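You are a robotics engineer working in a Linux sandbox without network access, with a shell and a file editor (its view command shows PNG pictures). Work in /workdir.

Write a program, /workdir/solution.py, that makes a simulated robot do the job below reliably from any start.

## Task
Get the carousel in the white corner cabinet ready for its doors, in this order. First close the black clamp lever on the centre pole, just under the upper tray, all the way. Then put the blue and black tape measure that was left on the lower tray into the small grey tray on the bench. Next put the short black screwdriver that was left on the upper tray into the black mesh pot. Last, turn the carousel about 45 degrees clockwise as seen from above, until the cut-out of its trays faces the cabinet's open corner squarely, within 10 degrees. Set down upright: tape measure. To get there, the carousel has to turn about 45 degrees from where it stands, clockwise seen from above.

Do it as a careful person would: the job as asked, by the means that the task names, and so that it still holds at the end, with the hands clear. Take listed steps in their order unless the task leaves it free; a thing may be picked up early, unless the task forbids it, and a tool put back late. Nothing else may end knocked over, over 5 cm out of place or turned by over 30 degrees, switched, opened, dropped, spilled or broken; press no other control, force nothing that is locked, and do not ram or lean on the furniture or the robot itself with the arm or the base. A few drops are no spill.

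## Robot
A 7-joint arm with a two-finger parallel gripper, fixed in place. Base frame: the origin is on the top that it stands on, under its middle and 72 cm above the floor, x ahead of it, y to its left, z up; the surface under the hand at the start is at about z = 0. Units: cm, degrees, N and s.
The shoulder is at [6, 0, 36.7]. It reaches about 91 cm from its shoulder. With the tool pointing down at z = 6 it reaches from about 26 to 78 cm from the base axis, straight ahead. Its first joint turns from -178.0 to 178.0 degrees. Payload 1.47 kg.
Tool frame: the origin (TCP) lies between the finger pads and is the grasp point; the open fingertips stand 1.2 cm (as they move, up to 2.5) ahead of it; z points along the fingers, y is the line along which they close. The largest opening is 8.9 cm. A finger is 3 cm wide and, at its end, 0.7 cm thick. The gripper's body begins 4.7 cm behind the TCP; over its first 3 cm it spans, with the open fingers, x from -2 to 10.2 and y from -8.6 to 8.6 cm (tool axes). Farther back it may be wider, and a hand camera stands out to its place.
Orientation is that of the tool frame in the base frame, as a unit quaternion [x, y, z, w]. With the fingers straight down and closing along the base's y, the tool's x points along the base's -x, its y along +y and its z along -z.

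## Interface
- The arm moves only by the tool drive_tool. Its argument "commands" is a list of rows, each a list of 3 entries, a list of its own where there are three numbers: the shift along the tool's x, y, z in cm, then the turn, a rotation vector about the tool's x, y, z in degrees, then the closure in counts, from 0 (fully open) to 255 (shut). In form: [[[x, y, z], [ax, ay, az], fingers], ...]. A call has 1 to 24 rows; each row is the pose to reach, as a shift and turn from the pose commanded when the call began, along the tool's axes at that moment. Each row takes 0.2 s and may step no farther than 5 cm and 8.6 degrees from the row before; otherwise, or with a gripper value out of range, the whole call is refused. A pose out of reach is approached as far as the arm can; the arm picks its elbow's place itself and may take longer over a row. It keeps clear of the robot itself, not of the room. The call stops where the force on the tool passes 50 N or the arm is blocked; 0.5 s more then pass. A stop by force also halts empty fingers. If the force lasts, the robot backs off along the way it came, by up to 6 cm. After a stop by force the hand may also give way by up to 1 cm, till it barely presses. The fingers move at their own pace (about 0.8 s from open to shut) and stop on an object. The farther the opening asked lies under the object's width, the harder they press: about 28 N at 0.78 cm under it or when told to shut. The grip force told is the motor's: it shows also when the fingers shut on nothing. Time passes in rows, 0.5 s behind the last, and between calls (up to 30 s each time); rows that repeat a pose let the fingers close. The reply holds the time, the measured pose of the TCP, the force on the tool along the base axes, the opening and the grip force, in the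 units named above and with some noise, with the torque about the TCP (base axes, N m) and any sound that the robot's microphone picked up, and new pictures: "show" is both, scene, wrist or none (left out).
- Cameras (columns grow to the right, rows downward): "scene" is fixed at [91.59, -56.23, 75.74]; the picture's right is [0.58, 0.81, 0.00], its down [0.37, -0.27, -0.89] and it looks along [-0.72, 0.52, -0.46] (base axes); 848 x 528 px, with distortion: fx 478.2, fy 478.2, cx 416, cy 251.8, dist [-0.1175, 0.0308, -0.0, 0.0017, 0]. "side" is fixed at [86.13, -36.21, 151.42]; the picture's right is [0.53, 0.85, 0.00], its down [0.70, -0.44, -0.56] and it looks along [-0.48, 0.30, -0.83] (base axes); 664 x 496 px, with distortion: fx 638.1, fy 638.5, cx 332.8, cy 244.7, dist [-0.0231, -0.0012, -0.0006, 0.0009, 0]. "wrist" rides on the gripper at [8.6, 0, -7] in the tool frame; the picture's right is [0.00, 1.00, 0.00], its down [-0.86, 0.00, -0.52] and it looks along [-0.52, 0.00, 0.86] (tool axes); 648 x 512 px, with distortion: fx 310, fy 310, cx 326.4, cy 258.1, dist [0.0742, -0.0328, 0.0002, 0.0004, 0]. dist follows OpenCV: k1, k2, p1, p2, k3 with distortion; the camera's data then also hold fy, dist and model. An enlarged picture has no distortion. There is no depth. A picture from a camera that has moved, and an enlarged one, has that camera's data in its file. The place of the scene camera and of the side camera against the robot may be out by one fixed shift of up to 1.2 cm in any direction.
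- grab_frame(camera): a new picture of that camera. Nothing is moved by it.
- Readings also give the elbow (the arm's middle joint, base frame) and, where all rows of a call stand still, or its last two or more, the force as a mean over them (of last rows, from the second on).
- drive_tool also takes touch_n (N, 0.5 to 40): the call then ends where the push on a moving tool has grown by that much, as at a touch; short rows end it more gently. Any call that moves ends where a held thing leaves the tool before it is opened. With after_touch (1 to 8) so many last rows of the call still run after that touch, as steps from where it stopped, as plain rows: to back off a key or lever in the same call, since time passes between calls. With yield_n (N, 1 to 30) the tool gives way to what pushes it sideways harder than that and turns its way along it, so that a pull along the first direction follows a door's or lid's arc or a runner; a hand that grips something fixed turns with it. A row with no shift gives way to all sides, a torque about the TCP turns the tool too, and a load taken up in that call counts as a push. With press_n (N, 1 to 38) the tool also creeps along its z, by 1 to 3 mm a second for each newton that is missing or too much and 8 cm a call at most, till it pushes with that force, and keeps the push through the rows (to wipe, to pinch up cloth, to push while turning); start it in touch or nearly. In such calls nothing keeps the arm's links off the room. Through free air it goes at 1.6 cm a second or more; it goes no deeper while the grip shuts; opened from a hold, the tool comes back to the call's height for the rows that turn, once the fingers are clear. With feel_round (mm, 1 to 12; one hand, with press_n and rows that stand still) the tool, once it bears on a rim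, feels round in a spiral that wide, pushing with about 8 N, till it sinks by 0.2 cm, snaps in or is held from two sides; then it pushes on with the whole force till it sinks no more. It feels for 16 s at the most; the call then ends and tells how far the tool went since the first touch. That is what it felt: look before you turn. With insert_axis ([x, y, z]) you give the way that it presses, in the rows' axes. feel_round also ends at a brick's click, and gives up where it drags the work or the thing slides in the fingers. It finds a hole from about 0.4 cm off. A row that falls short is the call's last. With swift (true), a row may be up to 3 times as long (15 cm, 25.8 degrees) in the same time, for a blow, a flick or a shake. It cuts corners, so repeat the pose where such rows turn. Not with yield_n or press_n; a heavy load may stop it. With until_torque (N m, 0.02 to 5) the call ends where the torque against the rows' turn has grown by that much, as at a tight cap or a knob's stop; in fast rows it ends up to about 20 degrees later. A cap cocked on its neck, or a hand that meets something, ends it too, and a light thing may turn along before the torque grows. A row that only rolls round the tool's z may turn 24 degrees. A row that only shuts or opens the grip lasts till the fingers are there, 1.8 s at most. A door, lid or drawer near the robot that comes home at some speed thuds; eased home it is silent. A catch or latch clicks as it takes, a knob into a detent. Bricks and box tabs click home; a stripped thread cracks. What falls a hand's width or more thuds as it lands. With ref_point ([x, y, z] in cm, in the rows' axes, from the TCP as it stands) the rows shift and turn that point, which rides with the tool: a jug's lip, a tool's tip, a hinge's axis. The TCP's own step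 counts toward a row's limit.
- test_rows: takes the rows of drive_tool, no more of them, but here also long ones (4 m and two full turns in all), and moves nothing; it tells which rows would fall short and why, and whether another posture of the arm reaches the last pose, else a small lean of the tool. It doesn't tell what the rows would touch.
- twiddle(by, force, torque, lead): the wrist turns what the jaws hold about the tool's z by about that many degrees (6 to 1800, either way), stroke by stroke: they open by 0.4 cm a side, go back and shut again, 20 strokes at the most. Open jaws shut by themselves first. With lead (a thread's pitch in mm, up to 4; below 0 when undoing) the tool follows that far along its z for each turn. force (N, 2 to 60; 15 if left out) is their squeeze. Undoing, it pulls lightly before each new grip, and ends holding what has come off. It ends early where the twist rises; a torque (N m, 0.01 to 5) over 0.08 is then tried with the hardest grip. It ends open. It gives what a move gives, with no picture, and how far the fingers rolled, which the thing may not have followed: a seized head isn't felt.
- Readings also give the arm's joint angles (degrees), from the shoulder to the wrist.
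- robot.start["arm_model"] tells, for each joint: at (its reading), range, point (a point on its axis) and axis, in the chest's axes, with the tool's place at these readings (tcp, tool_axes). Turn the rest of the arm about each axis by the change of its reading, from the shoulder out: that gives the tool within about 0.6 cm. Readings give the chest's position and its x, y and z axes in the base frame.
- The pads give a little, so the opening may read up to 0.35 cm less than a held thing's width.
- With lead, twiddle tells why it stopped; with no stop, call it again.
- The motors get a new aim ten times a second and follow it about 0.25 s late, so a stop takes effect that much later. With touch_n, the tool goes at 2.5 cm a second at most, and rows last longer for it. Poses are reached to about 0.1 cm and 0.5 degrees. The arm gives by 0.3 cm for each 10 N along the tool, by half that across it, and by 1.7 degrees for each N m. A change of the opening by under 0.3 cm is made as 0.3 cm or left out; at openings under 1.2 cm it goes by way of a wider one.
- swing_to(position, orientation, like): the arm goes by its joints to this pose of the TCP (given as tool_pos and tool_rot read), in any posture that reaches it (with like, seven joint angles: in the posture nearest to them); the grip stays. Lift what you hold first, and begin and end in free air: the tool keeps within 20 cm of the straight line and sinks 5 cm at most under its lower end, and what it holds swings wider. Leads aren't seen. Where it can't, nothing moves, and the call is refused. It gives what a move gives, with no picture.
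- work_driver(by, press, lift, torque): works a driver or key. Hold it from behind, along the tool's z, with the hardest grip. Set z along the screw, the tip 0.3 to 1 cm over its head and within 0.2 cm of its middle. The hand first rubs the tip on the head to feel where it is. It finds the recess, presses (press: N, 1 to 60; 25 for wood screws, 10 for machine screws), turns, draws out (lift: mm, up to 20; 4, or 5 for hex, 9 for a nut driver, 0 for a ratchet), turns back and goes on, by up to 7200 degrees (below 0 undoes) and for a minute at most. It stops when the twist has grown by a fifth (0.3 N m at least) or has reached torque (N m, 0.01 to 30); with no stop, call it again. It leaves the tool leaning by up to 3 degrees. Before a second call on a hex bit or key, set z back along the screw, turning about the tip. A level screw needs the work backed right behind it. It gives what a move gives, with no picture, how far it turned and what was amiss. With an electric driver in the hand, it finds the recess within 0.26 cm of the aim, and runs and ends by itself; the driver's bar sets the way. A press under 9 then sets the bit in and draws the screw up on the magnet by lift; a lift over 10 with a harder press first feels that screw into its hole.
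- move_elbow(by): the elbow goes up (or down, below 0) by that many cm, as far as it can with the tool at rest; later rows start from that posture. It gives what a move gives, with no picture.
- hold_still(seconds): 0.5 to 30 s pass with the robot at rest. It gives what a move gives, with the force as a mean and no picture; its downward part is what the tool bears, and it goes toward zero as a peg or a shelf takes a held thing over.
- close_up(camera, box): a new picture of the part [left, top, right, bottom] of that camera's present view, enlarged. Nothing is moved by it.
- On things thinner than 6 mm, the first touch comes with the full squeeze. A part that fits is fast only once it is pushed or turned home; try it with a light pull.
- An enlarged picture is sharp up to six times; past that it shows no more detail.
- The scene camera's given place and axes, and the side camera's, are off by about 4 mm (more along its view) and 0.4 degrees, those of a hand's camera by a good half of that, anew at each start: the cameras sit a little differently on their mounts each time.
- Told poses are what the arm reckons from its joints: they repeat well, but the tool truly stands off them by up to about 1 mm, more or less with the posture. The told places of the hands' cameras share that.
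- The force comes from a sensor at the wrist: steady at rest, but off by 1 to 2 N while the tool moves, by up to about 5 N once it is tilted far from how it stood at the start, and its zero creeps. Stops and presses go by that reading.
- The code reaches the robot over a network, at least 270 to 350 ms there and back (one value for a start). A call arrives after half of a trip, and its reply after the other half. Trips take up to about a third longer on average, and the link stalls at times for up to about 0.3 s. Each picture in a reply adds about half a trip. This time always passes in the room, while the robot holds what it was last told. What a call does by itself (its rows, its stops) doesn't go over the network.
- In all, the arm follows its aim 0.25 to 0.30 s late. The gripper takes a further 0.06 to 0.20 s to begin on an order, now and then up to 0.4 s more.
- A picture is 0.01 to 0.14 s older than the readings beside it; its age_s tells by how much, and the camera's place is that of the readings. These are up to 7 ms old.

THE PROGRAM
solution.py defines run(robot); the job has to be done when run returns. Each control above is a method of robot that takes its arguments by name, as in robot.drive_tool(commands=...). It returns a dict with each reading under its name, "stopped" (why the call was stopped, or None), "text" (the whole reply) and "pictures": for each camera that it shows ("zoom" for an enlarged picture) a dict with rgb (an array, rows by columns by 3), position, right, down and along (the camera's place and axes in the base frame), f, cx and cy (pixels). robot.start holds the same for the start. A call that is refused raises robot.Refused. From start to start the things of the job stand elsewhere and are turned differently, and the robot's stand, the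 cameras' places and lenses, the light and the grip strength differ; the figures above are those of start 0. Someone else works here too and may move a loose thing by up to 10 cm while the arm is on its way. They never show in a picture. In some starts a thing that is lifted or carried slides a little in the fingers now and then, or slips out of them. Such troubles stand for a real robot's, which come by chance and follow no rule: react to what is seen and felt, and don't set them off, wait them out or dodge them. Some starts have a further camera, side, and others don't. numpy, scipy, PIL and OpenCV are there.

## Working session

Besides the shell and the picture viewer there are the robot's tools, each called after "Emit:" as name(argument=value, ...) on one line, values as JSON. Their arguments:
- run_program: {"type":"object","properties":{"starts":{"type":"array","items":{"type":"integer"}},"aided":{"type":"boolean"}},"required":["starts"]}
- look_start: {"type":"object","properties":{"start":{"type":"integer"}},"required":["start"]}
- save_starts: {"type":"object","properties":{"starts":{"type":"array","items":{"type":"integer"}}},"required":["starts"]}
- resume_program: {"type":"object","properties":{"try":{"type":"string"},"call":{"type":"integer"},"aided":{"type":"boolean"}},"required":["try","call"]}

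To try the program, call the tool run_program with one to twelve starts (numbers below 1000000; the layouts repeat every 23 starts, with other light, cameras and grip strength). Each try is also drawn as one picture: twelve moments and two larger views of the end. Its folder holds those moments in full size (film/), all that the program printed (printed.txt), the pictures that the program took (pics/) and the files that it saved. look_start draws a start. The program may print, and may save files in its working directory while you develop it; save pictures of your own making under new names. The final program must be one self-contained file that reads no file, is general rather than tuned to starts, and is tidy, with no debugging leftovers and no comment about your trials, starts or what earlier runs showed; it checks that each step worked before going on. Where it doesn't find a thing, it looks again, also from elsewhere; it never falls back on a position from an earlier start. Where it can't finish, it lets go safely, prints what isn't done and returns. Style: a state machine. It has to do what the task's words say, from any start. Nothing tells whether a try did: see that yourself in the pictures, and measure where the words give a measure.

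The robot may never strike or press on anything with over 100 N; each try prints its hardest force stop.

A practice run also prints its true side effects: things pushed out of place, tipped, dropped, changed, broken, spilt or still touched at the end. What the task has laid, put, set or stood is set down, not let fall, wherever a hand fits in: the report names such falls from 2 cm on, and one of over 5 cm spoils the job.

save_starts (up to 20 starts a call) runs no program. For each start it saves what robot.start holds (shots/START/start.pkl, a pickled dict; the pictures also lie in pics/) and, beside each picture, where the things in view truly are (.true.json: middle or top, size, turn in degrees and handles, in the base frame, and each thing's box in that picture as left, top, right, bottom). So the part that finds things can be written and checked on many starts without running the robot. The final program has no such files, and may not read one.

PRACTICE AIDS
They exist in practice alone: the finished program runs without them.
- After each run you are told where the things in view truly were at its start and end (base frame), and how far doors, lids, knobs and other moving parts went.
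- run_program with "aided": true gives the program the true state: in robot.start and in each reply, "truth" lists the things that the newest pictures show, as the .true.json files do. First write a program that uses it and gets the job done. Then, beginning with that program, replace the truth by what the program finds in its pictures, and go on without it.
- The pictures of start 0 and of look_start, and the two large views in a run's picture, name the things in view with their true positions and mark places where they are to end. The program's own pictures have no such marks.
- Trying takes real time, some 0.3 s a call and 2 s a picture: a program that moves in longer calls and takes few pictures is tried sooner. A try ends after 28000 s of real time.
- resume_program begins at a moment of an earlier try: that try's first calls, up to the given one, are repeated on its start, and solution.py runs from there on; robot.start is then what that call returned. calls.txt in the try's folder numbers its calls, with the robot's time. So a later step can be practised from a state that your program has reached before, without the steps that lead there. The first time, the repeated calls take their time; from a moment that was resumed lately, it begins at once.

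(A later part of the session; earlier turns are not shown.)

```bash
cd /workdir; cat src/d_vision.py
```

```text
# ---------------------------------------------------------------- pictures

def sample(image, pixels):
    """Interpolated values of an image at pixels of any shape."""
    flat = np.asarray(pixels, np.float32).reshape(-1, 2)
    rows = np.pad(flat, ((0, 1024 - len(flat) % 1024), (0, 0))).reshape(-1, 1024, 2)
    values = cv2.remap(image, rows, None, cv2.INTER_LINEAR, borderMode=cv2.BORDER_REPLICATE)
    return values.reshape(-1, *image.shape[2:])[:len(flat)].reshape(pixels.shape[:-1] + image.shape[2:])


def blur(image, sigma):
    return cv2.GaussianBlur(image, (0, 0), sigma)


def grid(*ranges):
    return np.stack(np.meshgrid(*ranges, indexing="ij"), -1).reshape(-1, len(ranges))


def span(reach, step):
    return np.arange(-reach, reach + step / 2, step)


class View:
    """A picture with its camera. The mount is the error in the camera's told place."""

    def __init__(self, picture, mount=np.eye(4)):
        self.light = np.log(np.asarray(picture["rgb"], np.float32) + 12)
        self.gray = self.light.mean(2)
        self.told = frame(picture["position"], np.column_stack([picture[k] for k in ("right", "down", "along")]))
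        self.pose, self.f = self.told @ mount, picture["f"]
        self.scale = np.array([self.f, picture.get("fy", self.f)])
        self.centre = np.array([picture["cx"], picture["cy"]])
        self.dist = np.array(picture.get("dist", np.zeros(5)), float)
        self.clear = np.zeros(self.gray.shape, np.float32)
        self.clear[2:-2, 2:-2] = 1

    @property
    def eye(self):
        return self.pose[:3, 3]

    def depth(self, points):
        return (points - self.eye) @ self.pose[:3, 2]

    def project(self, points):
        """Pixels of points; those behind the camera land far outside the picture."""
        p = to_local(self.pose, points)
        depth = np.maximum(p[..., 2], 1e-3)
        x, y = p[..., 0] / depth, p[..., 1] / depth
        k1, k2, p1, p2, k3 = self.dist
        r2 = np.minimum(x * x + y * y, 2.2)
        gain = 1 + r2 * (k1 + r2 * (k2 + r2 * k3))
        xy = np.clip(x * y, -2, 2)
        bent = np.stack([x * gain + 2 * p1 * xy + p2 * (r2 + 2 * np.minimum(x * x, 2)),
                         y * gain + 2 * p2 * xy + p1 * (r2 + 2 * np.minimum(y * y, 2))], -1)
        return np.clip(bent * self.scale + self.centre, -9000, 9000)

    def hide(self, balls):
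        """Mark what balls (x, y, z, radius) cover as unseen."""
        for *point, radius in balls:
            ahead = unit(point - self.eye)
            if self.depth(point) > radius and ahead @ self.pose[:3, 2] > 0.4:
                rim = to_base(tool_frame(point, ahead, self.pose[:3, 1]), arc(radius, 0, 340, 18))
                cv2.fillConvexPoly(self.clear, self.project(rim).astype(np.int32), 0)

    def sees(self, pixels):
        return sample(self.clear, pixels) > 0.5

    def shows(self, points):
        return self.sees(self.project(points))

    def rays(self, pixels):
        """Directions through pixels, in the camera's axes."""
        matrix = np.array([[self.scale[0], 0, self.centre[0]], [0, self.scale[1], self.centre[1]], [0, 0, 1]])
        flat = cv2.undistortPoints(np.asarray(pixels, float).reshape(-1, 1, 2), matrix, self.dist)[:, 0]
        return unit(np.column_stack([flat, np.ones(len(flat))]))


# ---------------------------------------------------------------- finding the cabinet

class EdgeMap:
    """How well a picture shows an edge of each direction within some pixels of each place."""

    BINS = 16

    def __init__(self, view, spread):
        self.view = view
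        dy, dx = np.gradient(blur(view.light, 1.0), axis=(0, 1))
        power = (dx * dx + dy * dy).sum(2)
        strength = power / (power + 0.002) * view.clear
        doubled = np.arctan2(2 * (dx * dy).sum(2), (dx * dx - dy * dy).sum(2))
        maps = []
        for k in range(self.BINS):
            response = blur(strength * np.exp(12 * (-np.cos(doubled - 2 * np.pi * k / self.BINS) - 1)), 1.0)
            maps.append(blur(cv2.dilate(response, np.ones((2 * spread + 1,) * 2)), 0.5 + spread / 2))
        self.maps = np.array(maps) - np.mean(maps, 0)

    def support(self, points, tangents):
        pixels = self.view.project(points)
        along = self.view.project(points + 0.2 * tangents) - pixels
        k = np.round(np.arctan2(along[..., 1], along[..., 0]) / np.pi * self.BINS).astype(int) % self.BINS
        x, y = (np.clip(pixels[..., i] + 0.5, 0, self.maps.shape[2 - i] - 1).astype(int) for i in (0, 1))
        return self.maps[k, y, x] * self.view.clear[y, x]


def cabinet_edges(step):
    """Points and tangents on the straight edges of the cabinet, its doors and the bench, in the cabinet frame."""
    lines = [((PANEL_FRONT, side, 3), (PANEL_FRONT, side, 80)) for side in (PANEL_INNER, PANEL_OUTER)]
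    lines += [((b, a, z), (b, a, top)) for (a, b, z), (_, _, top) in lines]
    lines += [((PANEL_BACK, PANEL_OUTER, 3), (PANEL_BACK, PANEL_OUTER, 80)), ((0, 0, 12), (0, 0, 70)),
              ((PANEL_BACK, PANEL_OUTER, 0), (PANEL_FRONT, PANEL_OUTER, 0)), ((BENCH_EDGE, 30, 0), (BENCH_EDGE, 120, 0))]
    for left, right in DOOR_SIDES:
        corners = np.array([(left, DOOR_ENDS[1]), (left, DOOR_ENDS[0]), (right, DOOR_ENDS[0]), (right, DOOR_ENDS[1])])
        lines += [((*a, DOOR_TOP), (*b, DOOR_TOP)) for a, b in zip(corners, corners[1:])]
    edges = [(p, unit(b - a)) for a, b in np.array(lines, float)
             for p in np.linspace(a, b, int(np.linalg.norm(b - a) / step) + 2)[1:-1]]
    return np.array(edges).swapaxes(0, 1) @ rot(Z, 45)


def edge_support(maps, places, step):
    """How well the cabinet's edges show for each of its places (x, y, yaw)."""
    points, tangents = cabinet_edges(step)
    scores = []
    for some in np.array_split(places, len(places) // 2000 + 1):
        back = rot(Z, -some[:, 2])
        placed = points @ back + some[:, None] * [1, 1, 0], tangents @ back
        scores.append(sum(m.support(*placed).mean(1) for m in maps))
    return np.concatenate(scores)


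def guess_cabinet(views):
    """The cabinet's rough frame: anywhere within reach, with its open corner towards the robot."""
    far, side, yaw = grid(np.arange(45, 90, 3.0), span(39, 3.0), np.arange(0, 360, 3.0)).T
    places = np.column_stack([(-far[:, None] * heading(yaw) - side[:, None] * heading(yaw + 90))[:, :2], yaw])
    nearby = grid(*[span(1, 1)] * 3)
    for spread, keep, step in ((7, 150, 10), (4, 30, 5), (2, 8, 3), (1, 1, 2)):
        maps = [EdgeMap(view, spread) for view in views]
        for _ in range(3 if spread < 7 else 1):
            if spread < 7:
                places = np.unique((places[:, None] + nearby * spread / 3).reshape(-1, 3).round(2), axis=0)
            places = places[np.argsort(-edge_support(maps, places, step))[:keep]]
    return flat_frame(*places[0])


def rib_shift(view, carousel, level):
    """The shift of the carousel, up to 4 cm, that lays its ribs on the dark lines in the picture."""
    cell, reach = 0.2, 4.0
    axis = span(RAIL_RADIUS + reach, cell)
    x, y = np.meshgrid(axis, axis)
    pixels = view.project(to_base(carousel, np.stack([x, y, np.full_like(x, level)], -1)))
    lines = cv2.morphologyEx(blur(sample(view.gray, pixels), 0.8), cv2.MORPH_BLACKHAT, np.ones((7, 7)))
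    lines = np.minimum(lines, 0.2) * view.sees(pixels)
    rim = int(reach / cell)
    x, y = x[rim:-rim, rim:-rim], y[rim:-rim, rim:-rim]
    off_rib = np.abs(np.hypot(x, y)[..., None] - RIB_RADII).min(-1)
    pattern = ((off_rib < 0.4) - 0.8 / 2.7 * (off_rib >= 0.4) * (off_rib < 1.75)) * (np.abs(bearing((x, y))) > RIB_END)
    match = cv2.matchTemplate(lines, pattern.astype(np.float32), cv2.TM_CCORR)
    row, column = np.unravel_index(match.argmax(), match.shape)
    return carousel[:3, :3] @ [column * cell - reach, row * cell - reach, 0]


def rib_marks(view, centre, bearings):
    """Look across each rib at each bearing: where its middle is, whether it shows, and whether it could."""
    across = span(1.4, 0.05)
    pixels = view.project(centre + (RIB_RADII[:, None, None] + across)[..., None] * heading(bearings)[:, None])
    profiles = np.lib.stride_tricks.sliding_window_view(sample(view.gray, pixels), 29, axis=-1)
    depth = profiles @ np.concatenate([np.ones(7) / 14, -np.ones(15) / 15, np.ones(7) / 14])
    slope = profiles[..., :7].mean(-1) - profiles[..., -7:].mean(-1)
    best = depth.argmax(-1)[..., None].clip(1, depth.shape[-1] - 2)
    before, peak, after = (np.take_along_axis(depth, best + i, -1)[..., 0] for i in (-1, 0, 1))
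    middle = across[14 + best[..., 0]] + 0.05 * np.clip((before - after) / (2 * (before - 2 * peak + after) - 1e-9), -1, 1)
    could = view.sees(pixels).all(-1) & (np.linalg.norm(pixels[..., -1, :] - pixels[..., 0, :], axis=-1) > 8)
    could &= (np.abs(np.take_along_axis(slope, best, -1)[..., 0]) < 0.1) & (peak < 0.5)
    points = centre + (RIB_RADII[:, None] + middle)[..., None] * heading(bearings)
    return points, could & (peak > 0.07) & (peak >= np.maximum(before, after)), could


def rib_turn(view, cabinet, level, expected):
    """The carousel's turn from where its ribs end, or None if no end is in sight."""
    bearings = np.arange(-130, 130, 0.5)
    centre = to_base(cabinet, level * Z)
    points, shows, could = rib_marks(view, centre, bearings + bearing(cabinet[:3, 0]))
    shows &= np.abs(np.linalg.norm(points - centre, axis=-1) - RIB_RADII[:, None]) < 0.25
    votes = (shows - 0.5 * could)[2:].sum(0)
    turns = expected + span(60, 0.25)
    fit = (np.abs(bearings - turns[:, None]) > RIB_END) @ votes
    best = fit.argmax()
    rivals = np.abs(turns - turns[best]) > 4
    return turns[best] if fit[best] - fit[rivals].max() > 6 else None


class RibFit:
    """Fits the pole's place and the wrist camera's mount to all the rib marks seen so far."""

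    DOUBT = np.array([0.2, 0.2, 0.5, 0.25, 0.25, 0.25, 20, 20])

    def __init__(self):
        self.sightings, self.error = [], np.zeros(6)

    @property
    def mount(self):
        return self.mount_of(self.error)

    @staticmethod
    def mount_of(error):
        return frame(error[:3], Rotation.from_rotvec(error[3:6], degrees=True).as_matrix())

    def add(self, view, carousel, level):
        """Take in a picture of a tray. Returns the pole's place, or None if too few ribs agree."""
        pole, sighting, error = carousel[:3, 3], None, self.error
        for _ in range(2):
            view.pose = view.told @ self.mount_of(error)
            bearings = bearing(carousel[:3, 0]) + np.arange(RIB_END + 5, 355 - RIB_END, 2.0)
            points, shows, _ = rib_marks(view, pole + level * Z, bearings)
            if shows.sum() < 80:
                break
            pixels = view.project(points[shows])
            outward = unit(points[shows] - pole - level * Z)
            weight = np.minimum(np.linalg.norm(view.project(points[shows] + 0.1 * outward) - pixels, axis=1) * 10, 12)
            sighting = view.told, view.rays(pixels), RIB_RADII[np.nonzero(shows)[0]], level, weight
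            x = least_squares(self.misses, [*error, 0, 0], args=(pole, [*self.sightings, sighting]), loss="cauchy").x
            agree = np.abs(self.misses(x, pole, [sighting])[:-8]) < 1.5
            error, pole = x[:6], pole + [*x[6:], 0]
        if sighting is None or agree.sum() < max(80, 0.6 * len(agree)) or np.abs(error / self.DOUBT[:6]).max() > 5:
            view.pose = view.told @ self.mount
            return None
        self.sightings, self.error = [*self.sightings[-7:], sighting], error
        view.pose = view.told @ self.mount
        return pole

    def misses(self, x, pole, sightings):
        parts = []
        for told, rays, radii, level, weight in sightings:
            camera = told @ self.mount_of(x)
            ways = rays @ camera[:3, :3].T
            hits = camera[:3, 3] + ways * (level - camera[2, 3]) / ways[:, 2:]
            parts.append(2 * weight * (np.linalg.norm(hits[:, :2] - pole[:2] - x[6:], axis=1) - radii))
        return np.concatenate([*parts, 2 * x / self.DOUBT])


# ---------------------------------------------------------------- finding things

def lathe(profile, axis=Z, count=16):
    """Points of a turned body, from (place along the axis, radius) pairs."""
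    spokes = rot(axis, np.arange(count) * 360 / count) @ Y
    return np.vstack([at * axis + radius * spokes for at, radius in profile])


def slab(outline, half_widths):
    """Points of a body with this outline in x and z and with bevelled faces."""
    return np.array([(x * shrink, side * y, z * shrink) for x, z in outline for y, shrink in half_widths for side in (1, -1)])


def rounded_box(half, radius, z):
    return np.vstack([arc(radius, a, a + 90, 3, z) + np.sign(heading(a + 45)) * [*(half - radius), 0]
                      for a in range(0, 360, 90)])


# How a thing looks. Its convex parts are darker than their surroundings in some mix of the colours (lighter, where a
# part's weight is negative). Each way of resting is its pose round the middle of its blot, that middle's height, and
# the step between the yaws to try.
Looks = namedtuple("Looks", "parts colour contrast blot size rests")
TAPE_OUTLINE = [(-3.5, -2.9), (-3.1, -3.35), (3.1, -3.35), (3.5, -2.9), *arc(3.45, 0, 180, 11)[:, :2] - [0, 0.1]]
HANDLE_PROFILE = [(-4.75, 1.15), (-4.45, 1.55), (-3.8, 1.73), (-2.2, 1.7), (0.2, 1.3), (0.45, 1.1)]
LOOKS = {
    "tape": Looks([(slab(TAPE_OUTLINE, [(1.2, 1.0), (1.6, 0.9)]), 1.0)], (1.0, 0.2, -0.3), 0.25, 5.5, 6.0,
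                  [(np.eye(4), TAPE_HALF_HEIGHT, 15), (frame(np.zeros(3), rot(X, 90)), 1.6, 20)]),
    "driver": Looks([(lathe(HANDLE_PROFILE, X, 12), 0.7), (lathe([(0.6, 0.28), (4.2, 0.28), (4.6, 0.12)], X, 8), 0.3)],
                    (0.4, 0.3, 0.3), 0.25, 3.6, 6.5, [(frame(2.4 * X), DRIVER_RADIUS, 12)]),
    "pot": Looks([(lathe([(POT_HEIGHT - 0.2, 4.17)], Z, 32), 0.35), (lathe([(POT_HEIGHT - 0.2, 3.75)], Z, 32), -0.3),
                  (lathe([(0.1, 4.05), (0.6, 4.05)], Z, 24), 0.35)], (0.6, 0.4, 0.0), 0.25, 7.5, 8.5,
                 [(frame(-3 * Z), 3.0, 360)]),
    "bin": Looks([(np.vstack([rounded_box(BIN_HALF + 0.12, 0.9, BIN_HEIGHT - 0.1), rounded_box(BIN_HALF - 0.3, 0.7, 0.1)]), 1.0)],
                 (1.0, 0.0, -0.75), 0.1, 10.5, 11.0, [(frame(-2 * Z), 2.0, 12)])}


class Finder:
    """Lays the outline of a thing on pictures."""

    DIRECTIONS = heading(np.arange(0, 360, 15.0))[:, :2].T
    SHARES = (np.arange(48) + 0.5) / 48

    def __init__(self, looks, views):
        self.looks, self.views = looks, views
        self.images = [view.light @ np.float32(looks.colour) / np.float32(looks.contrast) for view in views]
        self.blurred = {}

    def image(self, i, gap):
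        level = max(round(2 * np.log2(gap)), 0)
        if (i, level) not in self.blurred:
            self.blurred[i, level] = blur(self.images[i], 0.6 * 2 ** (level / 2))
        return self.blurred[i, level]

    def outline(self, pixels):
        """Evenly spaced spots on the convex hulls of sets of pixels, and the outward normals there."""
        corners = np.take_along_axis(pixels, (pixels @ self.DIRECTIONS).argmax(1)[..., None], 1)
        sides = np.roll(corners, -1, 1) - corners
        lengths = np.linalg.norm(sides, axis=-1) + 1e-6
        ends = np.cumsum(lengths, 1)
        along = self.SHARES * ends[:, -1:]
        k = (along[..., None] > ends[:, None]).sum(-1)
        row = np.arange(len(k))[:, None]
        tangents = sides[row, k] / lengths[row, k, None]
        return corners[row, k] + tangents * (along - ends[row, k] + lengths[row, k])[..., None], tangents[..., ::-1] * [1, -1]

    def view_scores(self, poses, reach):
        """For each view and pose, from -1 to 1: the contrast across the outline, taken this far to both sides."""
        scores = np.zeros((len(self.views), len(poses)))
        for i, view in enumerate(self.views):
            gap = np.clip(reach * view.f / max(np.median(view.depth(poses[:, :3, 3])), 5), 1, 20)
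            image = self.image(i, gap)
            for points, weight in self.looks.parts:
                spots, normals = self.outline(view.project(points @ poses[:, :3, :3].swapaxes(1, 2) + poses[:, None, :3, 3]))
                contrast = np.tanh(sample(image, spots + gap * normals) - sample(image, spots - gap * normals))
                seen = view.sees(spots)
                scores[i] += weight * (contrast * seen).sum(1) / np.maximum(seen.sum(1), 0.7 * len(self.SHARES))
        return scores

    def scores(self, poses, reach):
        return self.view_scores(poses, reach).sum(0)

    def refine(self, pose, reaches=(0.3, 0.15, 0.07)):
        """Slide and turn a pose on its level until the outline fits best."""
        moves = grid(*[span(1, 1)] * 3)
        for reach in reaches:
            for step in (reach, reach / 2.5):
                for _ in range(12):
                    poses = np.tile(pose, (len(moves), 1, 1))
                    poses[:, :2, 3] += step * moves[:, :2]
                    if self.looks.rests[0][2] < 360:
                        poses[:, :3, :3] = rot(Z, 80 / self.looks.size * step * moves[:, 2]) @ pose[:3, :3]
                    best = (self.scores(poses, reach) - 1e-5 * np.abs(moves).sum(1)).argmax()
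                    pose = poses[best]
                    if not moves[best].any():
                        break
        return pose

    def blots(self, room, levels, height, near, within, count):
        """Points this high over a surface at which a picture has a dark blot of the thing's size."""
        found = []
        for i, view in enumerate(self.views):
            rows, columns = view.gray.shape
            pixels = grid(np.arange(2, columns, 3.0), np.arange(2, rows, 3.0))
            pixels = pixels[view.sees(pixels)]
            rays = view.rays(pixels) @ view.pose[:3, :3].T
            far = np.full(len(rays), np.inf)
            for level in levels:
                to = (level + height - view.eye[2]) / np.minimum(rays[:, 2], -1e-6)
                far = np.where((to > 5) & (to < far) & room.has_surface(level, view.eye + rays * to[:, None]), to, far)
            points = view.eye + rays * np.minimum(far, 999)[:, None]
            good = np.nonzero(np.isfinite(far) & (np.linalg.norm((points - near)[:, :2], axis=1) < within))[0]
            good = good[np.unique(np.round(points[good] / 0.9), axis=0, return_index=True)[1]]
            if len(good):
                ring = self.looks.blot * (view.f / far[good])[:, None, None] * self.DIRECTIONS.T[::2]
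                image = self.image(i, 0.1 * np.median(ring[:, 0, 0]))
                outer, inner = (sample(image, pixels[good, None] + share * ring) for share in (1.0, 0.2))
                found.append(points[good[np.argsort(-np.tanh((outer - inner) / 2).mean(1))[:count]]])
        return np.vstack(found) if found else np.zeros((0, 3))

    def search(self, room, levels, near, within, count=250):
        """The best poses of the thing at rest, each in a place or a stance of its own, best first."""
        fits = []
        for rest, height, step in self.looks.rests:
            points, yaws = self.blots(room, levels, height, near, within, count), np.arange(0, 360, step)
            poses = np.tile(np.eye(4), (len(points), len(yaws), 1, 1))
            poses[..., :3, :3], poses[..., :3, 3] = rot(Z, yaws), points[:, None]
            poses = (poses @ rest).reshape(-1, 4, 4)
            scores = self.scores(poses, 0.5) if len(poses) else np.zeros(0)
            for _ in range(5):
                if len(scores):
                    best = poses[scores.argmax()]
                    fits.append(self.refine(best, (0.5, 0.25)))
                    other = np.linalg.norm(poses[:, :3] - best[:3], axis=1) @ [2, 0, 0, 1] > 2.5
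                    poses, scores = poses[other], scores[other]
        fits = np.array(fits).reshape(-1, 4, 4)
        return fits[np.argsort(-self.scores(fits, 0.2))] if len(fits) else fits
```

```bash
cd /workdir; cat src/e_motion.py src/f_work.py
```

```text
# ---------------------------------------------------------------- moving

class Setback(Exception):
    """A step did not work out; the state machine decides what follows."""


class Slipped(Setback):
    """The held thing has left the fingers."""


class Hand:
    """Moves the robot and keeps its latest readings."""

    def __init__(self, robot, planner):
        self.robot, self.planner, self.arm = robot, planner, planner.arm
        self.counts, self.load = 0, None
        self.note(robot.start)
        wrist = robot.start["pictures"]["wrist"]
        self.camera = np.linalg.inv(self.pose) @ View(wrist).pose

    def note(self, reply):
        self.reply = reply
        self.q = np.array(reply["joint angles"], float)
        self.pose = frame(reply["tool_pos"], Rotation.from_quat(reply["tool_rot"]).as_matrix())
        self.opening = reply["grip_width"]
        self.force = np.array(reply["contact_force"], float)
        if self.load is not None and self.opening < 0.12:
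            self.load = None
            raise Slipped("the held thing left the fingers")
        return reply["stopped"]

    def look(self, camera="wrist"):
        return View(self.robot.grab_frame(camera=camera)["pictures"][camera])

    def zoom(self, view, point, radius, camera="wrist"):
        """An enlarged picture of a ball round a point; the view itself if that is out of it."""
        middle, depth = view.project(point), view.depth(point)
        if not view.shows(point):
            return view
        size = np.array(view.gray.shape[::-1])
        half = np.clip(view.f * radius / depth / size[1], 1 / 12, 0.5) * size
        middle = np.clip(middle, half, size - half)
        box = [int(v) for v in (*(middle - half), *(middle + half))]
        return View(self.robot.close_up(camera=camera, box=box)["pictures"]["zoom"])

    def set_opening(self, opening):
        self.counts = int(np.clip(round(255 * (1 - opening / FULL_OPENING)), 0, 255))
        self.note(self.robot.drive_tool(commands=[[[0, 0, 0], [0, 0, 0], self.counts]]))

    def drive(self, poses, step=1.5, **options):
        """Drive the tool straight from pose to pose. Returns why it was stopped, or None."""
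        rows = [p for a, b in zip([self.pose, *poses], poses) for p in between(a, b, step, 4 * step)]
        for i in range(0, len(rows), 23):
            commands = [[*(v.tolist() for v in offset(self.pose, p)), self.counts] for p in rows[i:i + 23]]
            try:
                stopped = self.note(self.robot.drive_tool(commands=commands + commands[-1:], **options))
            except self.robot.Refused as refusal:
                raise Setback(f"a move was refused: {refusal}") from refusal
            if stopped:
                return stopped
        return None

    def swing(self, way):
        """Go along joint waypoints. Returns False if the arm strayed from them."""
        for a, b in zip(way, way[1:]):
            for q in self.legs(a, b):
                pose = self.arm.pose(q)[0]
                try:
                    stopped = self.note(self.robot.swing_to(
                        position=pose[:3, 3].tolist(), like=q.tolist(),
                        orientation=Rotation.from_matrix(pose[:3, :3]).as_quat().tolist()))
                except self.robot.Refused as refusal:
                    raise Setback(f"a swing was refused: {refusal}") from refusal
                if stopped:
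                    raise Setback(f"a swing was stopped: {stopped}")
                if self.planner.effort(self.q, q) > 12 and q is not way[-1]:
                    return False
        return True

    def legs(self, a, b):
        """Split a joint move into legs on which the tool stays near the straight line."""
        tcp = self.arm.pose(np.linspace(a, b, 7))[:, :3, 3]
        bulge = np.linalg.norm(tcp - np.linspace(tcp[0], tcp[-1], 7), axis=1).max()
        if bulge < 4 and self.planner.effort(a, b) < 70:
            return [b]
        return self.legs(a, (a + b) / 2) + self.legs((a + b) / 2, b)

    def go(self, postures):
        """Move to one of the postures by a free path; returns its index."""
        for _ in range(4):
            way = PathSearch(self.planner, self.q, postures, self.opening, self.load).find(120)
            if way is None:
                break
            if self.swing(way):
                return int(np.argmin(self.planner.effort(np.array(postures), way[-1])))
        raise Setback("no free path was found")

    def go_to_any(self, poses):
        """Move to whichever of the tool poses is easiest to reach, and open an empty hand there."""
        poses = np.array(poses)
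        opening = FULL_OPENING if self.load is None else self.opening
        room = self.planner.hand_clearance(poses, opening, self.load)
        good = room > 1.5
        ways = self.planner.ranked(poses[good, None], np.minimum(room[good], 3), self.q, opening, self.load)
        if not ways:
            raise Setback("no posture reaches the place")
        self.go([first for _, first, _ in ways[:6]])
        if self.load is None and self.counts:
            self.set_opening(FULL_OPENING)

    def look_from(self, eyes, target):
        """Point the wrist camera at the target from one of the places and take a picture."""
        cameras = [tool_frame(eye, target - eye, np.cross(target - eye, X + 0.3 * Y + 0.1 * Z)) for eye in eyes]
        self.go_to_any([camera @ flat_frame(0, 0, roll) @ np.linalg.inv(self.camera)
                        for camera in cameras for roll in range(0, 360, 30)])
        return self.look()


# ---------------------------------------------------------------- grasps and places
# A grasp is the tool's pose in the frame of the thing that it holds.

Grasp = namedtuple("Grasp", "tool width merit twist flat", defaults=(0, False))
RECEPTACLE = {"tape": "bin", "driver": "pot"}
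RELEASE_GAP = {"tape": 1.4, "driver": 1.0}
HOVER = {"tape": 9.0, "driver": 12.5}


def tape_grasps():
    """Grasps across the tape measure's width, which also turn it into line, or across its length."""
    kinds = ((Y, 3.2, 2.0, (0.6, 1.7), (0, -11, 11, -22, 22, -33, 33)), (X, 7.0, 0.0, (-0.2, 0.7), (0,)))
    for closing, width, merit, heights, twists in kinds:
        for angle, height, sign, twist, flat in itertools.product(
                np.arange(-135, 136, 7.5), heights, (1, -1), twists, (False, True)):
            along = rot(closing, angle) @ -Z
            yield Grasp(tool_frame(height * Z - 0.9 * along, along, sign * closing), width,
                        merit - 0.3 * height - 0.1 * abs(twist) - 0.1 * flat, twist, flat)


def driver_grasp(lean, x, width, merit, side=1):
    """A grasp on the lying screwdriver with the fingers' corners just off the ground; leaning to its tip is positive."""
    along = rot(Y, lean) @ -Z
    sin, cos = np.abs(along[[0, 2]])
    return Grasp(tool_frame([x, 0, 2.5 * cos + 1.5 * sin + 0.45 - DRIVER_RADIUS], along, side * Y), width, merit)


def shaft_grasps():
    """The hand leans over the tip and holds the shaft, so that the handle can go down into the pot."""
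    for lean, side in itertools.product((30, 37, 44, 51), (1, -1)):
        x = 1.0 + 2.5 * np.sin(np.radians(lean)) + 1.5 * np.cos(np.radians(lean))
        yield driver_grasp(lean, x, SHAFT_WIDTH, -abs(lean - 44) / 20, side)


def handle_grasps():
    for lean, side in itertools.product(range(-45, 46, 15), (1, -1)):
        yield driver_grasp(lean, -3.0 + 0.8 * np.sin(np.radians(lean)), HANDLE_WIDTH, -abs(lean) / 40, side)


def pick_course(pose, grasp):
    """Tool poses from where the hand takes its last look, through the grasp, to where the thing is lifted."""
    tool = frame(pose[:3, 3], rot(Z, grasp.twist) @ pose[:3, :3]) @ grasp.tool
    back = -tool[:3, 2] * [1, 1, 0.3 if grasp.flat else 1]
    lift = max(1.5, CLUTTER_TOP + 5.5 - tool[2, 3])
    return [shifted(tool, by * back) for by in (8, 5, 2.5, 0)] + [shifted(tool, up * Z) for up in (lift / 2, lift)]


def place_course(goal, height):
    height = max(height, 2.0, CLUTTER_TOP + 5.5 - goal[2, 3])
    return [shifted(goal, share * height * Z) for share in (1, 0.75, 0.5, 0.25, 0)]


def tape_places(bin_pose):
    """Upright poses of the tape measure in the grey tray, each with its merit."""
    for yaw, x, y in itertools.product(range(0, 360, 15), (-1.5, 0, 1.5), (-2.5, 0, 2.5)):
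        yield bin_pose @ flat_frame(x, y, yaw, BIN_FLOOR + TAPE_HALF_HEIGHT), -0.1 * np.hypot(x, y)


def driver_places(pot_pose):
    """Poses of the screwdriver in the pot, on its handle's end and leaning a little, each with its merit."""
    for yaw, lean, out in itertools.product(range(0, 360, 30), (10, 16, 22, 28), np.arange(0, 2.1, 0.3)):
        axes = rot(Y, lean - 90)
        end = -out * X + (POT_FLOOR + 0.3 + 1.2 * np.sin(np.radians(lean))) * Z
        yield pot_pose @ flat_frame(0, 0, yaw) @ frame(end + DRIVER_TIP * axes[:, 0], axes), 0.0


def carried(name, grasp):
    """The balls that cover a held thing, in the tool frame."""
    balls = LOAD_BALLS[name]
    return np.column_stack([to_local(grasp, balls[:, :3]), balls[:, 3]])


def lever_course(carousel, side, pitch):
    """Tool poses that sweep the lever shut with the edge of the closed fingers."""
    outward = carousel[:3, :3] @ heading(LEVER_BEARING)
    along = -rot(Z, side) @ outward * np.cos(np.radians(pitch)) - Z * np.sin(np.radians(pitch))
    closing = np.cross(along, rot(Z, side - 90) @ outward)
    contact = [lever_points([12.9, 27.85], opening) for opening in (92, 80, 68, 56, 44, 32, 20, 10, 0)]
    return [tool_frame(p + 1.5 * outward + 0.8 * Z, along, closing) for p in to_base(carousel, contact)]


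def turning_course(cabinet, first, last, radius, flip, lean):
    """Tool poses that come down astride the upper tray's rail and take it round."""
    along = rot(Y, lean) @ -Z
    astride = flat_frame(0, 0, -45) @ tool_frame([radius, RAIL_EDGE, UPPER_TRAY + RAIL_HEIGHT + 0.6], along, flip * Y)
    poses = [cabinet @ flat_frame(0, 0, turn) @ astride for turn in np.linspace(first, last, 10)]
    return [shifted(poses[0], 6 * Z), shifted(poses[0], 3 * Z), *poses, shifted(poses[-1], 3 * Z),
            shifted(poses[-1], 6 * Z)]


class Strategist:
    """Chooses grasps and places that the arm can reach with room to spare."""

    def __init__(self, planner):
        self.planner, self.room = planner, planner.room

    @staticmethod
    def gape(grasp):
        return min(max(grasp.width, 2.0) + 3.0 + abs(grasp.twist) / 12, FULL_OPENING)

    def picks(self, name, grasps, near):
        """Ways to pick the thing up, best first: the grasp, the first and the last posture."""
        pose = self.room.things[name]
        grasps = [g for g in grasps if (pose @ g.tool)[2, 2] < -0.15]
        courses = np.array([pick_course(pose, g) for g in grasps])
        gapes, room = np.array([self.gape(g) for g in grasps]), np.zeros(len(grasps))
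        for gape, width in {(self.gape(g), g.width) for g in grasps}:
            some = gapes == gape
            room[some] = np.minimum(self.planner.hand_clearance(courses[some, :4], gape).min(1),
                                    self.planner.hand_clearance(courses[some, 3], width, None, [name]))
        good = np.nonzero(room > 0.15)[0]
        merits = [grasps[i].merit + 2 * min(room[i], 0.8) for i in good]
        return [(grasps[good[i]], first, last)
                for i, first, last in self.planner.ranked(courses[good], merits, near, FULL_OPENING)]

    def places(self, name, goals, grasp, near, staged):
        """Ways to set the held thing down at one of the goals, best first: tool pose and first posture."""
        load, width = carried(name, grasp.tool), grasp.width
        tools = np.array([goal @ grasp.tool for goal, _ in goals])
        ways_in = [self.planner.hand_clearance(frame(up * Z) @ tools, width, load, [name]) for up in (1.0, 4.0)]
        room = np.minimum.reduce([self.planner.hand_clearance(tools, width + RELEASE_GAP[name], None, [name]), *ways_in])
        good = np.nonzero(room > 0.05)[0]
        merits = [goals[i][1] + 6 * min(room[i], 1.0) for i in good]
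        courses = [place_course(tools[i], 0 if staged else HOVER[name]) for i in good]
        return [(tools[good[i]], first) for i, first, _ in self.planner.ranked(courses, merits, near, width, load)]

    def stages(self, name):
        """Places near the thing, on what it rests on, from which it can be picked up in the usual way."""
        pose = self.room.things[name]
        usual = driver_grasp(44, 3.8, 0, 0, -1).tool if name == "driver" else tool_frame(Z, rot(Y, 52) @ -Z, -Y)
        half_height = DRIVER_RADIUS if name == "driver" else TAPE_HALF_HEIGHT
        level = self.room.level_under(pose[:3, 3])
        ahead = bearing(self.room.cabinet[:3, 0]) + 10 if level > DOOR_TOP else bearing(pose[:3, 3])
        turns = range(-40, 41, 10) if level > DOOR_TOP else range(0, 360, 30)
        for x, y, turn in itertools.product(range(-12, 13, 4), range(-12, 13, 4), turns):
            goal = flat_frame(pose[0, 3] + x, pose[1, 3] + y, ahead + turn, level + half_height)
            around = goal[:3, 3] + arc(7, 0, 330, 12)
            if all(self.room.level_under(p) == level for p in around):
                room = self.planner.hand_clearance(goal @ usual, FULL_OPENING, None, [name])
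                if room > 0.3:
                    yield goal, -0.05 * np.hypot(x, y) - 0.02 * abs(turn) * (level > DOOR_TOP)

    def transfer(self, name, near):
        """A grasp, a posture to begin it from, and whether the thing first has to be laid better."""
        direct = list(tape_grasps() if name == "tape" else shaft_grasps())
        rough = direct if name == "tape" else list(handle_grasps())
        for grasps, staged in ((direct, False), (rough, True)):
            goals = self.goals(name, staged)
            for grasp, first, last in self.picks(name, grasps, near) if goals else []:
                ways = self.places(name, goals, grasp, last, staged)
                if ways and self.connected(name, grasp, last, [q for _, q in ways]):
                    return grasp, first, staged
        raise Setback(f"no way was found to move the {name}")

    def goals(self, name, staged):
        if staged:
            return list(self.stages(name))
        return list((tape_places if name == "tape" else driver_places)(self.room.things[RECEPTACLE[name]]))

    def connected(self, name, grasp, start, goals):
        pose = self.room.things.pop(name)
        search = PathSearch(self.planner, start, goals, grasp.width, carried(name, grasp.tool))
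        found = search.connect(40) is not None
        self.room.things[name] = pose
        return found
```

```bash
cd /workdir; cat src/h_job.py; for f in mk.sh aid.py aid0.py dbg.py lib.py u.py; do echo "#### $f"; cat dev/$f; done
```

```text
# ---------------------------------------------------------------- the job

class Job:
    """The state machine. Each state is a method that returns the next state."""

    TRIES = 8
    WORDS = {"lever": "closing the clamp lever", "tape": "putting the tape measure into the grey tray",
             "driver": "putting the screwdriver into the pot", "turn": "turning the carousel square"}

    def __init__(self, robot):
        self.room = Room()
        self.planner = Planner(Arm(robot.start), self.room)
        self.hand = Hand(robot, self.planner)
        self.eyes = Eyes(self.hand)
        self.strategist = Strategist(self.planner)
        self.to_do = list(self.WORDS)
        self.grasp, self.staged = None, False

    @property
    def step(self):
        return self.to_do[0]

    def run(self):
        state, visits = self.survey, Counter()
        while state:
            key = (state.__name__, *self.to_do[:1])
            visits[key] += 1
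            if visits[key] > self.TRIES:
                return self.give_up()
            print(*key)
            try:
                state = state()
            except Slipped as setback:
                print("  setback:", setback)
                state = self.pick
            except Setback as setback:
                print("  setback:", setback)
        print("The job is done.")

    def next_step(self):
        if not self.to_do:
            return None
        return {"lever": self.close_lever, "turn": self.turn_carousel}.get(self.step, self.pick)

    def finish_step(self):
        self.to_do.pop(0)
        return self.next_step()

    def survey(self):
        self.eyes.locate_cabinet()
        for name in ("driver", "pot", "bin", "tape"):
            self.eyes.find(name)
        return self.check_lever

    def close_lever(self):
        hand = self.hand
        hand.set_opening(0)
        courses = np.array([lever_course(self.room.carousel, side, pitch)
                            for side in (90, 80, 70, 60, 50) for pitch in (-8, 0, 8, 16)])
        room = np.minimum(self.planner.hand_clearance(courses[:, 0], 0),
                          self.planner.hand_clearance(courses, 0, None, ["lever", "hub"]).min(1))
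        good = np.nonzero(room > 0.5)[0]
        ways = self.planner.ranked(courses[good], np.minimum(room[good], 2) - good // 4 * 0.3, hand.q, 0)
        if not ways:
            raise Setback("the lever is out of reach")
        course = courses[good[ways[hand.go([first for _, first, _ in ways[:5]])][0]]]
        inward = unit((self.room.cabinet[:3, 3] - course[-1, :3, 3]) * [1, 1, 0])
        hand.drive(course[1:-1], step=0.6, touch_n=35)
        hand.drive([course[-1], shifted(course[-1], 1.2 * inward)], step=0.25, touch_n=25)
        hand.drive([shifted(course[-1], -4 * inward)])
        self.room.lever_opening = 0.0
        return self.check_lever

    def check_lever(self):
        self.eyes.measure_lever()
        return self.finish_step() if self.room.lever_opening < 4 else self.close_lever

    def pick(self):
        name, hand = self.step, self.hand
        planned = self.eyes.find(name)
        grasp, first, self.staged = self.strategist.transfer(name, hand.q)
        print("  grasp", grasp.width, grasp.twist, grasp.flat, np.round(np.degrees(np.arccos(-(planned @ grasp.tool)[2, 2]))), self.staged)
        self.goals = self.strategist.goals(name, self.staged)
        hand.set_opening(self.strategist.gape(grasp))
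        hand.go([first])
        pose = self.eyes.confirm(name)
        if not alike(pose, planned):
            raise Setback(f"the {name} has been moved")
        course = pick_course(pose, grasp)
        stopped = hand.drive(course[:4], touch_n=7)
        if stopped and np.linalg.norm(offset(hand.pose, course[3])[0]) > 0.8:
            hand.drive(course[:1])
            raise Setback("the hand met something on its way in")
        hand.set_opening(0)
        if abs(hand.opening - grasp.width) > 0.7:
            hand.set_opening(self.strategist.gape(grasp))
            hand.drive(course[:1])
            raise Setback(f"the fingers did not close on the {name} as expected")
        self.grasp, hand.load = grasp, carried(name, grasp.tool)
        del self.room.things[name]
        hand.drive(course[-1:])
        return self.place

    def place(self):
        name, hand = self.step, self.hand
        goals = self.goals if self.staged else self.strategist.goals(name, False)
        ways = self.strategist.places(name, goals, self.grasp, hand.q, self.staged)
        if not ways:
            raise Setback(f"no way was found to set the {name} down")
        goal = ways[hand.go([first for _, first in ways])][0]
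        if not self.staged:
            planned = self.room.things[RECEPTACLE[name]]
            pose = self.eyes.confirm(RECEPTACLE[name])
            if not alike(pose, planned):
                raise Setback(f"the {RECEPTACLE[name]} has been moved")
            goal = pose @ np.linalg.inv(planned) @ goal
        above = frame([*goal[:2, 3], hand.pose[2, 3]], goal[:3, :3])
        hand.drive([above])
        hand.drive([shifted(goal, 1.2 * Z)], touch_n=4)
        hand.drive([shifted(goal, -1.0 * Z)], step=0.15, touch_n=2.5)
        self.room.things[name] = hand.pose @ np.linalg.inv(self.grasp.tool)
        hand.load = None
        hand.set_opening(self.grasp.width + RELEASE_GAP[name])
        hand.drive([backed_off(hand.pose, 1.0 * (name == "tape")), above])
        return self.pick if self.staged else self.check_placed

    def check_placed(self):
        return self.finish_step() if self.eyes.is_placed(self.step) else self.pick

    def turn_carousel(self):
        hand, turn = self.hand, self.room.turn
        courses = np.array([turning_course(self.room.cabinet, turn, -0.7 * np.sign(turn), radius, flip, lean)
                            for radius in (29, 26, 32, 23) for flip in (1, -1) for lean in (0, 15, 30)])
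        hand.set_opening(4.0)
        room = self.planner.hand_clearance(courses[:, [0, -1]], 4.0).min(1)
        good = np.nonzero(room > 1)[0]
        ways = self.planner.ranked(courses[good], -0.2 * (good // 6 + good % 3), hand.q, 4.0)
        if not ways:
            raise Setback("the carousel's rail is out of reach")
        course = courses[good[ways[hand.go([first for _, first, _ in ways[:5]])][0]]]
        if hand.drive(course[1:3], touch_n=6):
            hand.drive(course[:1])
            return self.check_turn
        hand.set_opening(1.3)
        hand.drive(course[3:-2], step=0.6, touch_n=30)
        self.room.turn = 0.0
        hand.set_opening(4.0)
        hand.drive([shifted(hand.pose, 7 * Z)])
        return self.check_turn

    def check_turn(self):
        self.eyes.measure_turn()
        return self.finish_step() if abs(self.room.turn) < 5 else self.turn_carousel

    def give_up(self):
        print("Not done:", "; ".join(self.WORDS[step] for step in self.to_do))


def alike(a, b):
    shift, spin = offset(a, b)
    return np.linalg.norm(shift) < 1.5 and np.linalg.norm(spin) < 10


def run(robot):
    Job(robot).run()
#### mk.sh
#!/bin/bash
cd /workdir; cat src/[a-h]*.py dev/dbg.py dev/$1 > solution.py
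#### aid.py
class Eyes:
    """truth-based stand-in"""
    def __init__(s,hand): s.hand=hand;s.room=hand.planner.room;s.robot=hand.robot;s.T={t['name']:t for t in s.robot.start['truth']};s.at=None
    def upd(s):
        for t in s.robot.log[-1]['truth'] or []: s.T[t['name']]=t
    def go(s,tag):
        C=lambda *p: to_base(s.room.cabinet,p);s.robot.tag=tag
        if s.at==(tag,s.hand.reply['t']): v=s.hand.look()
        elif tag=='upper': v=s.hand.look_from([C(42,0,72),C(42,-4,70)],C(18,-4,41))
        elif tag=='lower': v=s.hand.look_from([C(50,4,33),C(52,8,33),C(48,8,32)],C(22,-6,12))
        else:
            b=s.room.cabinet@flat_frame(0,0,-45);v=s.hand.look_from([to_base(b,[60,72,48])],to_base(b,[65,68,0]))
        s.at=(tag,s.hand.reply['t']);s.upd();return v
    def locate_cabinet(s): truth_room(s.robot,s.room)
    def take(s,v,n):
        p=s.room.things[n]=truth_pose(s.T[NAMES[n]],n);s.hand.zoom(v,p[:3,3]+(4*Z if n=='pot' else 0),{'bin':11,'pot':9}.get(n,7));print('  truth',s.T[NAMES[n]]);return p
    def find(s,n): return s.take(s.go({'tape':'lower','driver':'upper'}.get(n,'bench')),n)
    def confirm(s,n): s.robot.tag='confirm '+n;v=s.hand.look();s.upd();return s.take(v,n)
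    def measure_lever(s):
        v=s.go('lower');s.hand.zoom(v,to_base(s.room.cabinet,(5,-5,30)),9);s.upd();s.room.lever_opening=s.T['tray clamp lever']['now'];print('  lever',s.room.lever_opening,s.T['carousel']['now'])
    def measure_turn(s): s.go('upper');s.room.turn=wrap(s.T['carousel']['now']);print('  turn',s.room.turn)
    def is_placed(s,n):
        v=s.go('bench');s.take(v,n);s.take(v,RECEPTACLE[n]);return True
def run(robot):
    robot=Tap(robot)
    try: Job(robot).run()
    finally: robot.save()
#### aid0.py
class Eyes:
    """truth-based stand-in"""
    def __init__(s,hand): s.hand=hand;s.room=hand.planner.room;s.robot=hand.robot;s.T={t['name']:t for t in s.robot.start['truth']};s.at=None
    def upd(s):
        for t in s.robot.log[-1]['truth'] or []: s.T[t['name']]=t
    def go(s,tag):
        C=lambda *p: to_base(s.room.cabinet,p);s.robot.tag=tag
        if s.at==(tag,s.hand.reply['t']): v=s.hand.look()
        elif tag=='upper': v=s.hand.look_from([C(42,0,72),C(42,-4,70)],C(18,-4,41))
        elif tag=='lower': v=s.hand.look_from([C(50,4,33),C(52,8,33),C(48,8,32)],C(22,-6,12))
        else:
            b=s.room.cabinet@flat_frame(0,0,-45);v=s.hand.look_from([to_base(b,[60,72,48])],to_base(b,[65,68,0]))
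        s.at=(tag,s.hand.reply['t']);s.upd();return v
    def locate_cabinet(s): truth_room(s.robot,s.room)
    def take(s,v,n):
        p=s.room.things[n]=truth_pose(s.T[NAMES[n]],n);s.hand.zoom(v,p[:3,3]+(4*Z if n=='pot' else 0),{'bin':11,'pot':9}.get(n,7));print('  truth',s.T[NAMES[n]]);return p
    def find(s,n): return s.take(s.go({'tape':'lower','driver':'upper'}.get(n,'bench')),n)
    def confirm(s,n): s.robot.tag='confirm '+n;v=s.hand.look();s.upd();return s.take(v,n)
    def measure_lever(s):
        v=s.go('lower');s.hand.zoom(v,to_base(s.room.cabinet,(5,-5,30)),9);s.upd();s.room.lever_opening=s.T['tray clamp lever']['now'];print('  lever',s.room.lever_opening,s.T['carousel']['now'])
    def measure_turn(s): s.go('upper');s.room.turn=wrap(s.T['carousel']['now']);print('  turn',s.room.turn)
    def is_placed(s,n):
        v=s.go('bench');s.take(v,n);s.take(v,RECEPTACLE[n]);return True
#### dbg.py

import pickle,time
def truth_room(robot,room):
    T={t['name']:t for t in robot.start['truth']}
    C=T['carousel'];P=np.array(C['pivot'][:2]);h=np.array(C['handles'])[:,:2].mean(0)-P
    room.cabinet=flat_frame(P[0],P[1],round((bearing(h)-C['now'])/45)*45);room.turn=C['now']
    return T
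class Tap:
    """logs every call"""
    def __init__(s,robot,verbose=True): s.r=robot;s.start=robot.start;s.Refused=robot.Refused;s.log=[];s.moves=[];s.verbose=verbose;s.tag='';s.n=0
    def __getattr__(s,n):
        f=getattr(s.r,n)
        def g(**k):
            s.n+=1
            try: r=f(**k)
            except s.Refused as e: print('  #%d REFUSED'%s.n,n,e); raise
            if s.verbose:
                if n=='swing_to': print('  #%d swing'%s.n,r['t'],np.round(k['like']).astype(int).tolist(),'dev %.1f'%np.abs(np.array(r['joint angles'])-k['like']).max(),r['tool_pos'],r['grip_width'],r['contact_force'],r['stopped'] or '',[l for l in r['text'].split('\n') if 'hear' in l] or '')
                elif n in('drive_tool','hold_still'): print('  #%d'%s.n,n[:5],r['t'],len(k.get('commands',[])),r['tool_pos'],'F',r['contact_force'],'w',r['grip_width'],r['grasp_force'],(r['stopped'] or '')[:60],[l for l in r['text'].split('\n') if 'sound' in l or 'hear' in l] or '')
            if 'tool_pos' in r: s.moves.append((s.n,n,k,{a:b for a,b in r.items() if a not in('pictures','truth')}))
            for c,p in r.get('pictures',{}).items():
                s.log.append(dict(tag=s.tag,cam=c,n=s.n,pic=p,truth=r.get('truth'),q=s.last['joint angles'],pos=s.last['tool_pos'],rot=s.last['tool_rot'],w=s.last['grip_width']) if hasattr(s,'last') else dict(tag=s.tag,cam=c,n=s.n,pic=p,truth=r.get('truth')))
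            if 'tool_pos' in r: s.last=r
            return r
        return g
    def save(s): pickle.dump(s.log,open('log.pkl','wb'));pickle.dump(s.moves,open('moves.pkl','wb'))
NAMES={'tape':'tape measure','driver':'stubby screwdriver','pot':'pen pot','bin':'grey fittings tray'}
def truth_pose(t,n):
    if n=='bin': return flat_frame(*t['top'][:2],t['yaw'])
    if n=='pot': return flat_frame(*t['centre'][:2],0)
    return flat_frame(*t['centre'][:2],t['yaw'],t['centre'][2])
def truth_things(T,room):
    for n,k in NAMES.items():
        if k in T: room.things[n]=truth_pose(T[k],n)
#### lib.py
import sys,time,glob,pickle;sys.path.insert(0,'/workdir')
import u
exec(''.join(open(f).read() for f in sorted(glob.glob('/workdir/src/[a-z]*.py')))+open('/workdir/dev/dbg.py').read())
def setup(n):
    class R:start=u.start(n)
    R.start['truth']=list(u.truth(n).values());room=Room();T=truth_room(R,room);truth_things(T,room);arm=Arm(R.start);return room,arm,Planner(arm,room),np.array(R.start['joint angles'])
def logpose(e): return frame(e['pos'],Rotation.from_quat(e['rot']).as_matrix())
HE={0:[-0.05,-0.05,0.47,0.03,-0.06,0.18],7:[0.17,-0.1,-0.52,0.12,0.3,-0.1]}
def calpic(s,i,M=None):
    L=pickle.load(open(f'/workdir/runs/006_start{s}/log.pkl','rb'));p=dict(L[i]['pic']);x=HE[s]
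    cam=View(p).pose
    if L[i]['cam']=='zoom':
        j=i
        while L[j]['cam']=='zoom': j-=1
        base=View(L[j]['pic']).pose
    else: base=cam
    P=base@frame(x[:3],Rotation.from_rotvec(x[3:],degrees=True).as_matrix())@np.linalg.inv(base)@cam
    if M is not None: P=np.linalg.inv(M)@P
    p.update(position=P[:3,3],right=P[:3,0],down=P[:3,1],along=P[:3,2]);return p
#### u.py
import pickle,json,numpy as np,cv2,glob,os
from scipy.spatial.transform import Rotation as R
np.set_printoptions(precision=2,suppress=True,linewidth=170)
def start(s): return pickle.load(open(f'/workdir/shots/{s}/start.pkl','rb'))
def truth(s):
    T={}
    for f in glob.glob(f'/workdir/shots/{s}/pics/*.true.json'):
        for t in json.load(open(f))['things']: T[t['name']]=t
    return T
def cab(s):
    C=truth(s%23)['carousel'];P=np.array(C['pivot'][:2]);h=np.array(C['handles'])[:,:2].mean(0)-P
    a=round((np.degrees(np.arctan2(h[1],h[0]))-45)/45)*45
    M=np.eye(4);M[:3,:3]=R.from_euler('z',a,degrees=True).as_matrix();M[:2,3]=P
    return M
def loadpic(f):
    c=json.load(open(f[:-4]+'.json'))
    for k in ('position','right','down','along','dist'):
        if k in c:c[k]=np.array(c[k],float)
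    c['rgb']=cv2.imread(f)[:,:,::-1].copy();return c
def tocab(c,M):
    c=dict(c);Ri=M[:3,:3].T
    c['position']=Ri@(c['position']-M[:3,3])
    for k in('right','down','along'):c[k]=Ri@c[k]
    return c
def proj(c,P):
    v=np.asarray(P,float)-c['position'];z=v@c['along'];z=np.where(z<1e-3,np.nan,z)
    x=v@c['right']/z;y=v@c['down']/z
    if 'dist' in c:
        k1,k2,p1,p2,k3=c['dist'];r2=x*x+y*y;r2=np.where(r2>2.2,np.nan,r2);g=1+r2*(k1+r2*(k2+r2*k3))
        x,y=x*g+2*p1*x*y+p2*(r2+2*x*x),y*g+p1*(r2+2*y*y)+2*p2*x*y
    return np.stack([c['cx']+c['f']*x,c['cy']+c.get('fy',c['f'])*y],-1)
def ray(c,uv):
    K=np.array([[c['f'],0,c['cx']],[0,c.get('fy',c['f']),c['cy']],[0,0,1]])
    n=cv2.undistortPoints(np.array(uv,float).reshape(-1,1,2),K,np.array(c.get('dist',np.zeros(5)),float)).reshape(-1,2)
    d=n[:,:1]*c['right']+n[:,1:]*c['down']+c['along'];return d/np.linalg.norm(d,axis=1,keepdims=True)
def onz(c,uv,z):
    d=ray(c,uv);return c['position']+d*((z-c['position'][2])/d[:,2:])
def tri(obs):
    A=np.zeros((3,3));b=np.zeros(3)
    for c,uv in obs:
        d=ray(c,uv)[0];Q=np.eye(3)-np.outer(d,d);A+=Q;b+=Q@c['position']
    p=np.linalg.solve(A,b);return p,[np.round(proj(c,p)-uv,1) for c,uv in obs]
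def plane(c,o,a,b,ra,rb,res,grid=10,gamma=0.8):
    A,B=np.meshgrid(np.arange(ra[0],ra[1],res),np.arange(rb[1],rb[0],-res))
    uv=np.nan_to_num(proj(c,np.array(o)+A[...,None]*np.array(a)+B[...,None]*np.array(b)),nan=-9).astype(np.float32)
    im=cv2.remap(c['rgb'][:,:,::-1].copy(),uv[...,0],uv[...,1],cv2.INTER_LINEAR)
    im=(255*(im/255.)**gamma).astype(np.uint8)
    if grid:
        o2=im.copy()
        for x in np.arange(np.ceil(ra[0]/grid)*grid,ra[1],grid):
            i=int(round((x-ra[0])/res));cv2.line(o2,(i,0),(i,9999),(0,255,255),1);cv2.putText(im,'%g'%x,(i+2,12),0,.45,(0,0,255),1);cv2.putText(o2,'%g'%x,(i+2,12),0,.45,(0,0,255),1)
        for y in np.arange(np.ceil(rb[0]/grid)*grid,rb[1],grid):
            i=int(round((rb[1]-y)/res));cv2.line(o2,(0,i),(9999,i),(0,255,255),1);cv2.putText(im,'%g'%y,(2,i-2),0,.45,(0,0,255),1);cv2.putText(o2,'%g'%y,(2,i-2),0,.45,(0,0,255),1)
        im=cv2.addWeighted(im,.7,o2,.3,0)
    return im
def top(c,z,rx,ry,res,**k): return plane(c,[0,0,z],[1,0,0],[0,1,0],rx,ry,res,**k)
def mont(ims,n,f,size=None):
    if size: ims=[cv2.resize(i,size,interpolation=cv2.INTER_AREA) for i in ims]
    ims=list(ims)
    while len(ims)%n: ims.append(ims[0]*0)
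    cv2.imwrite(f,np.vstack([np.hstack(ims[i:i+n]) for i in range(0,len(ims),n)]))
```

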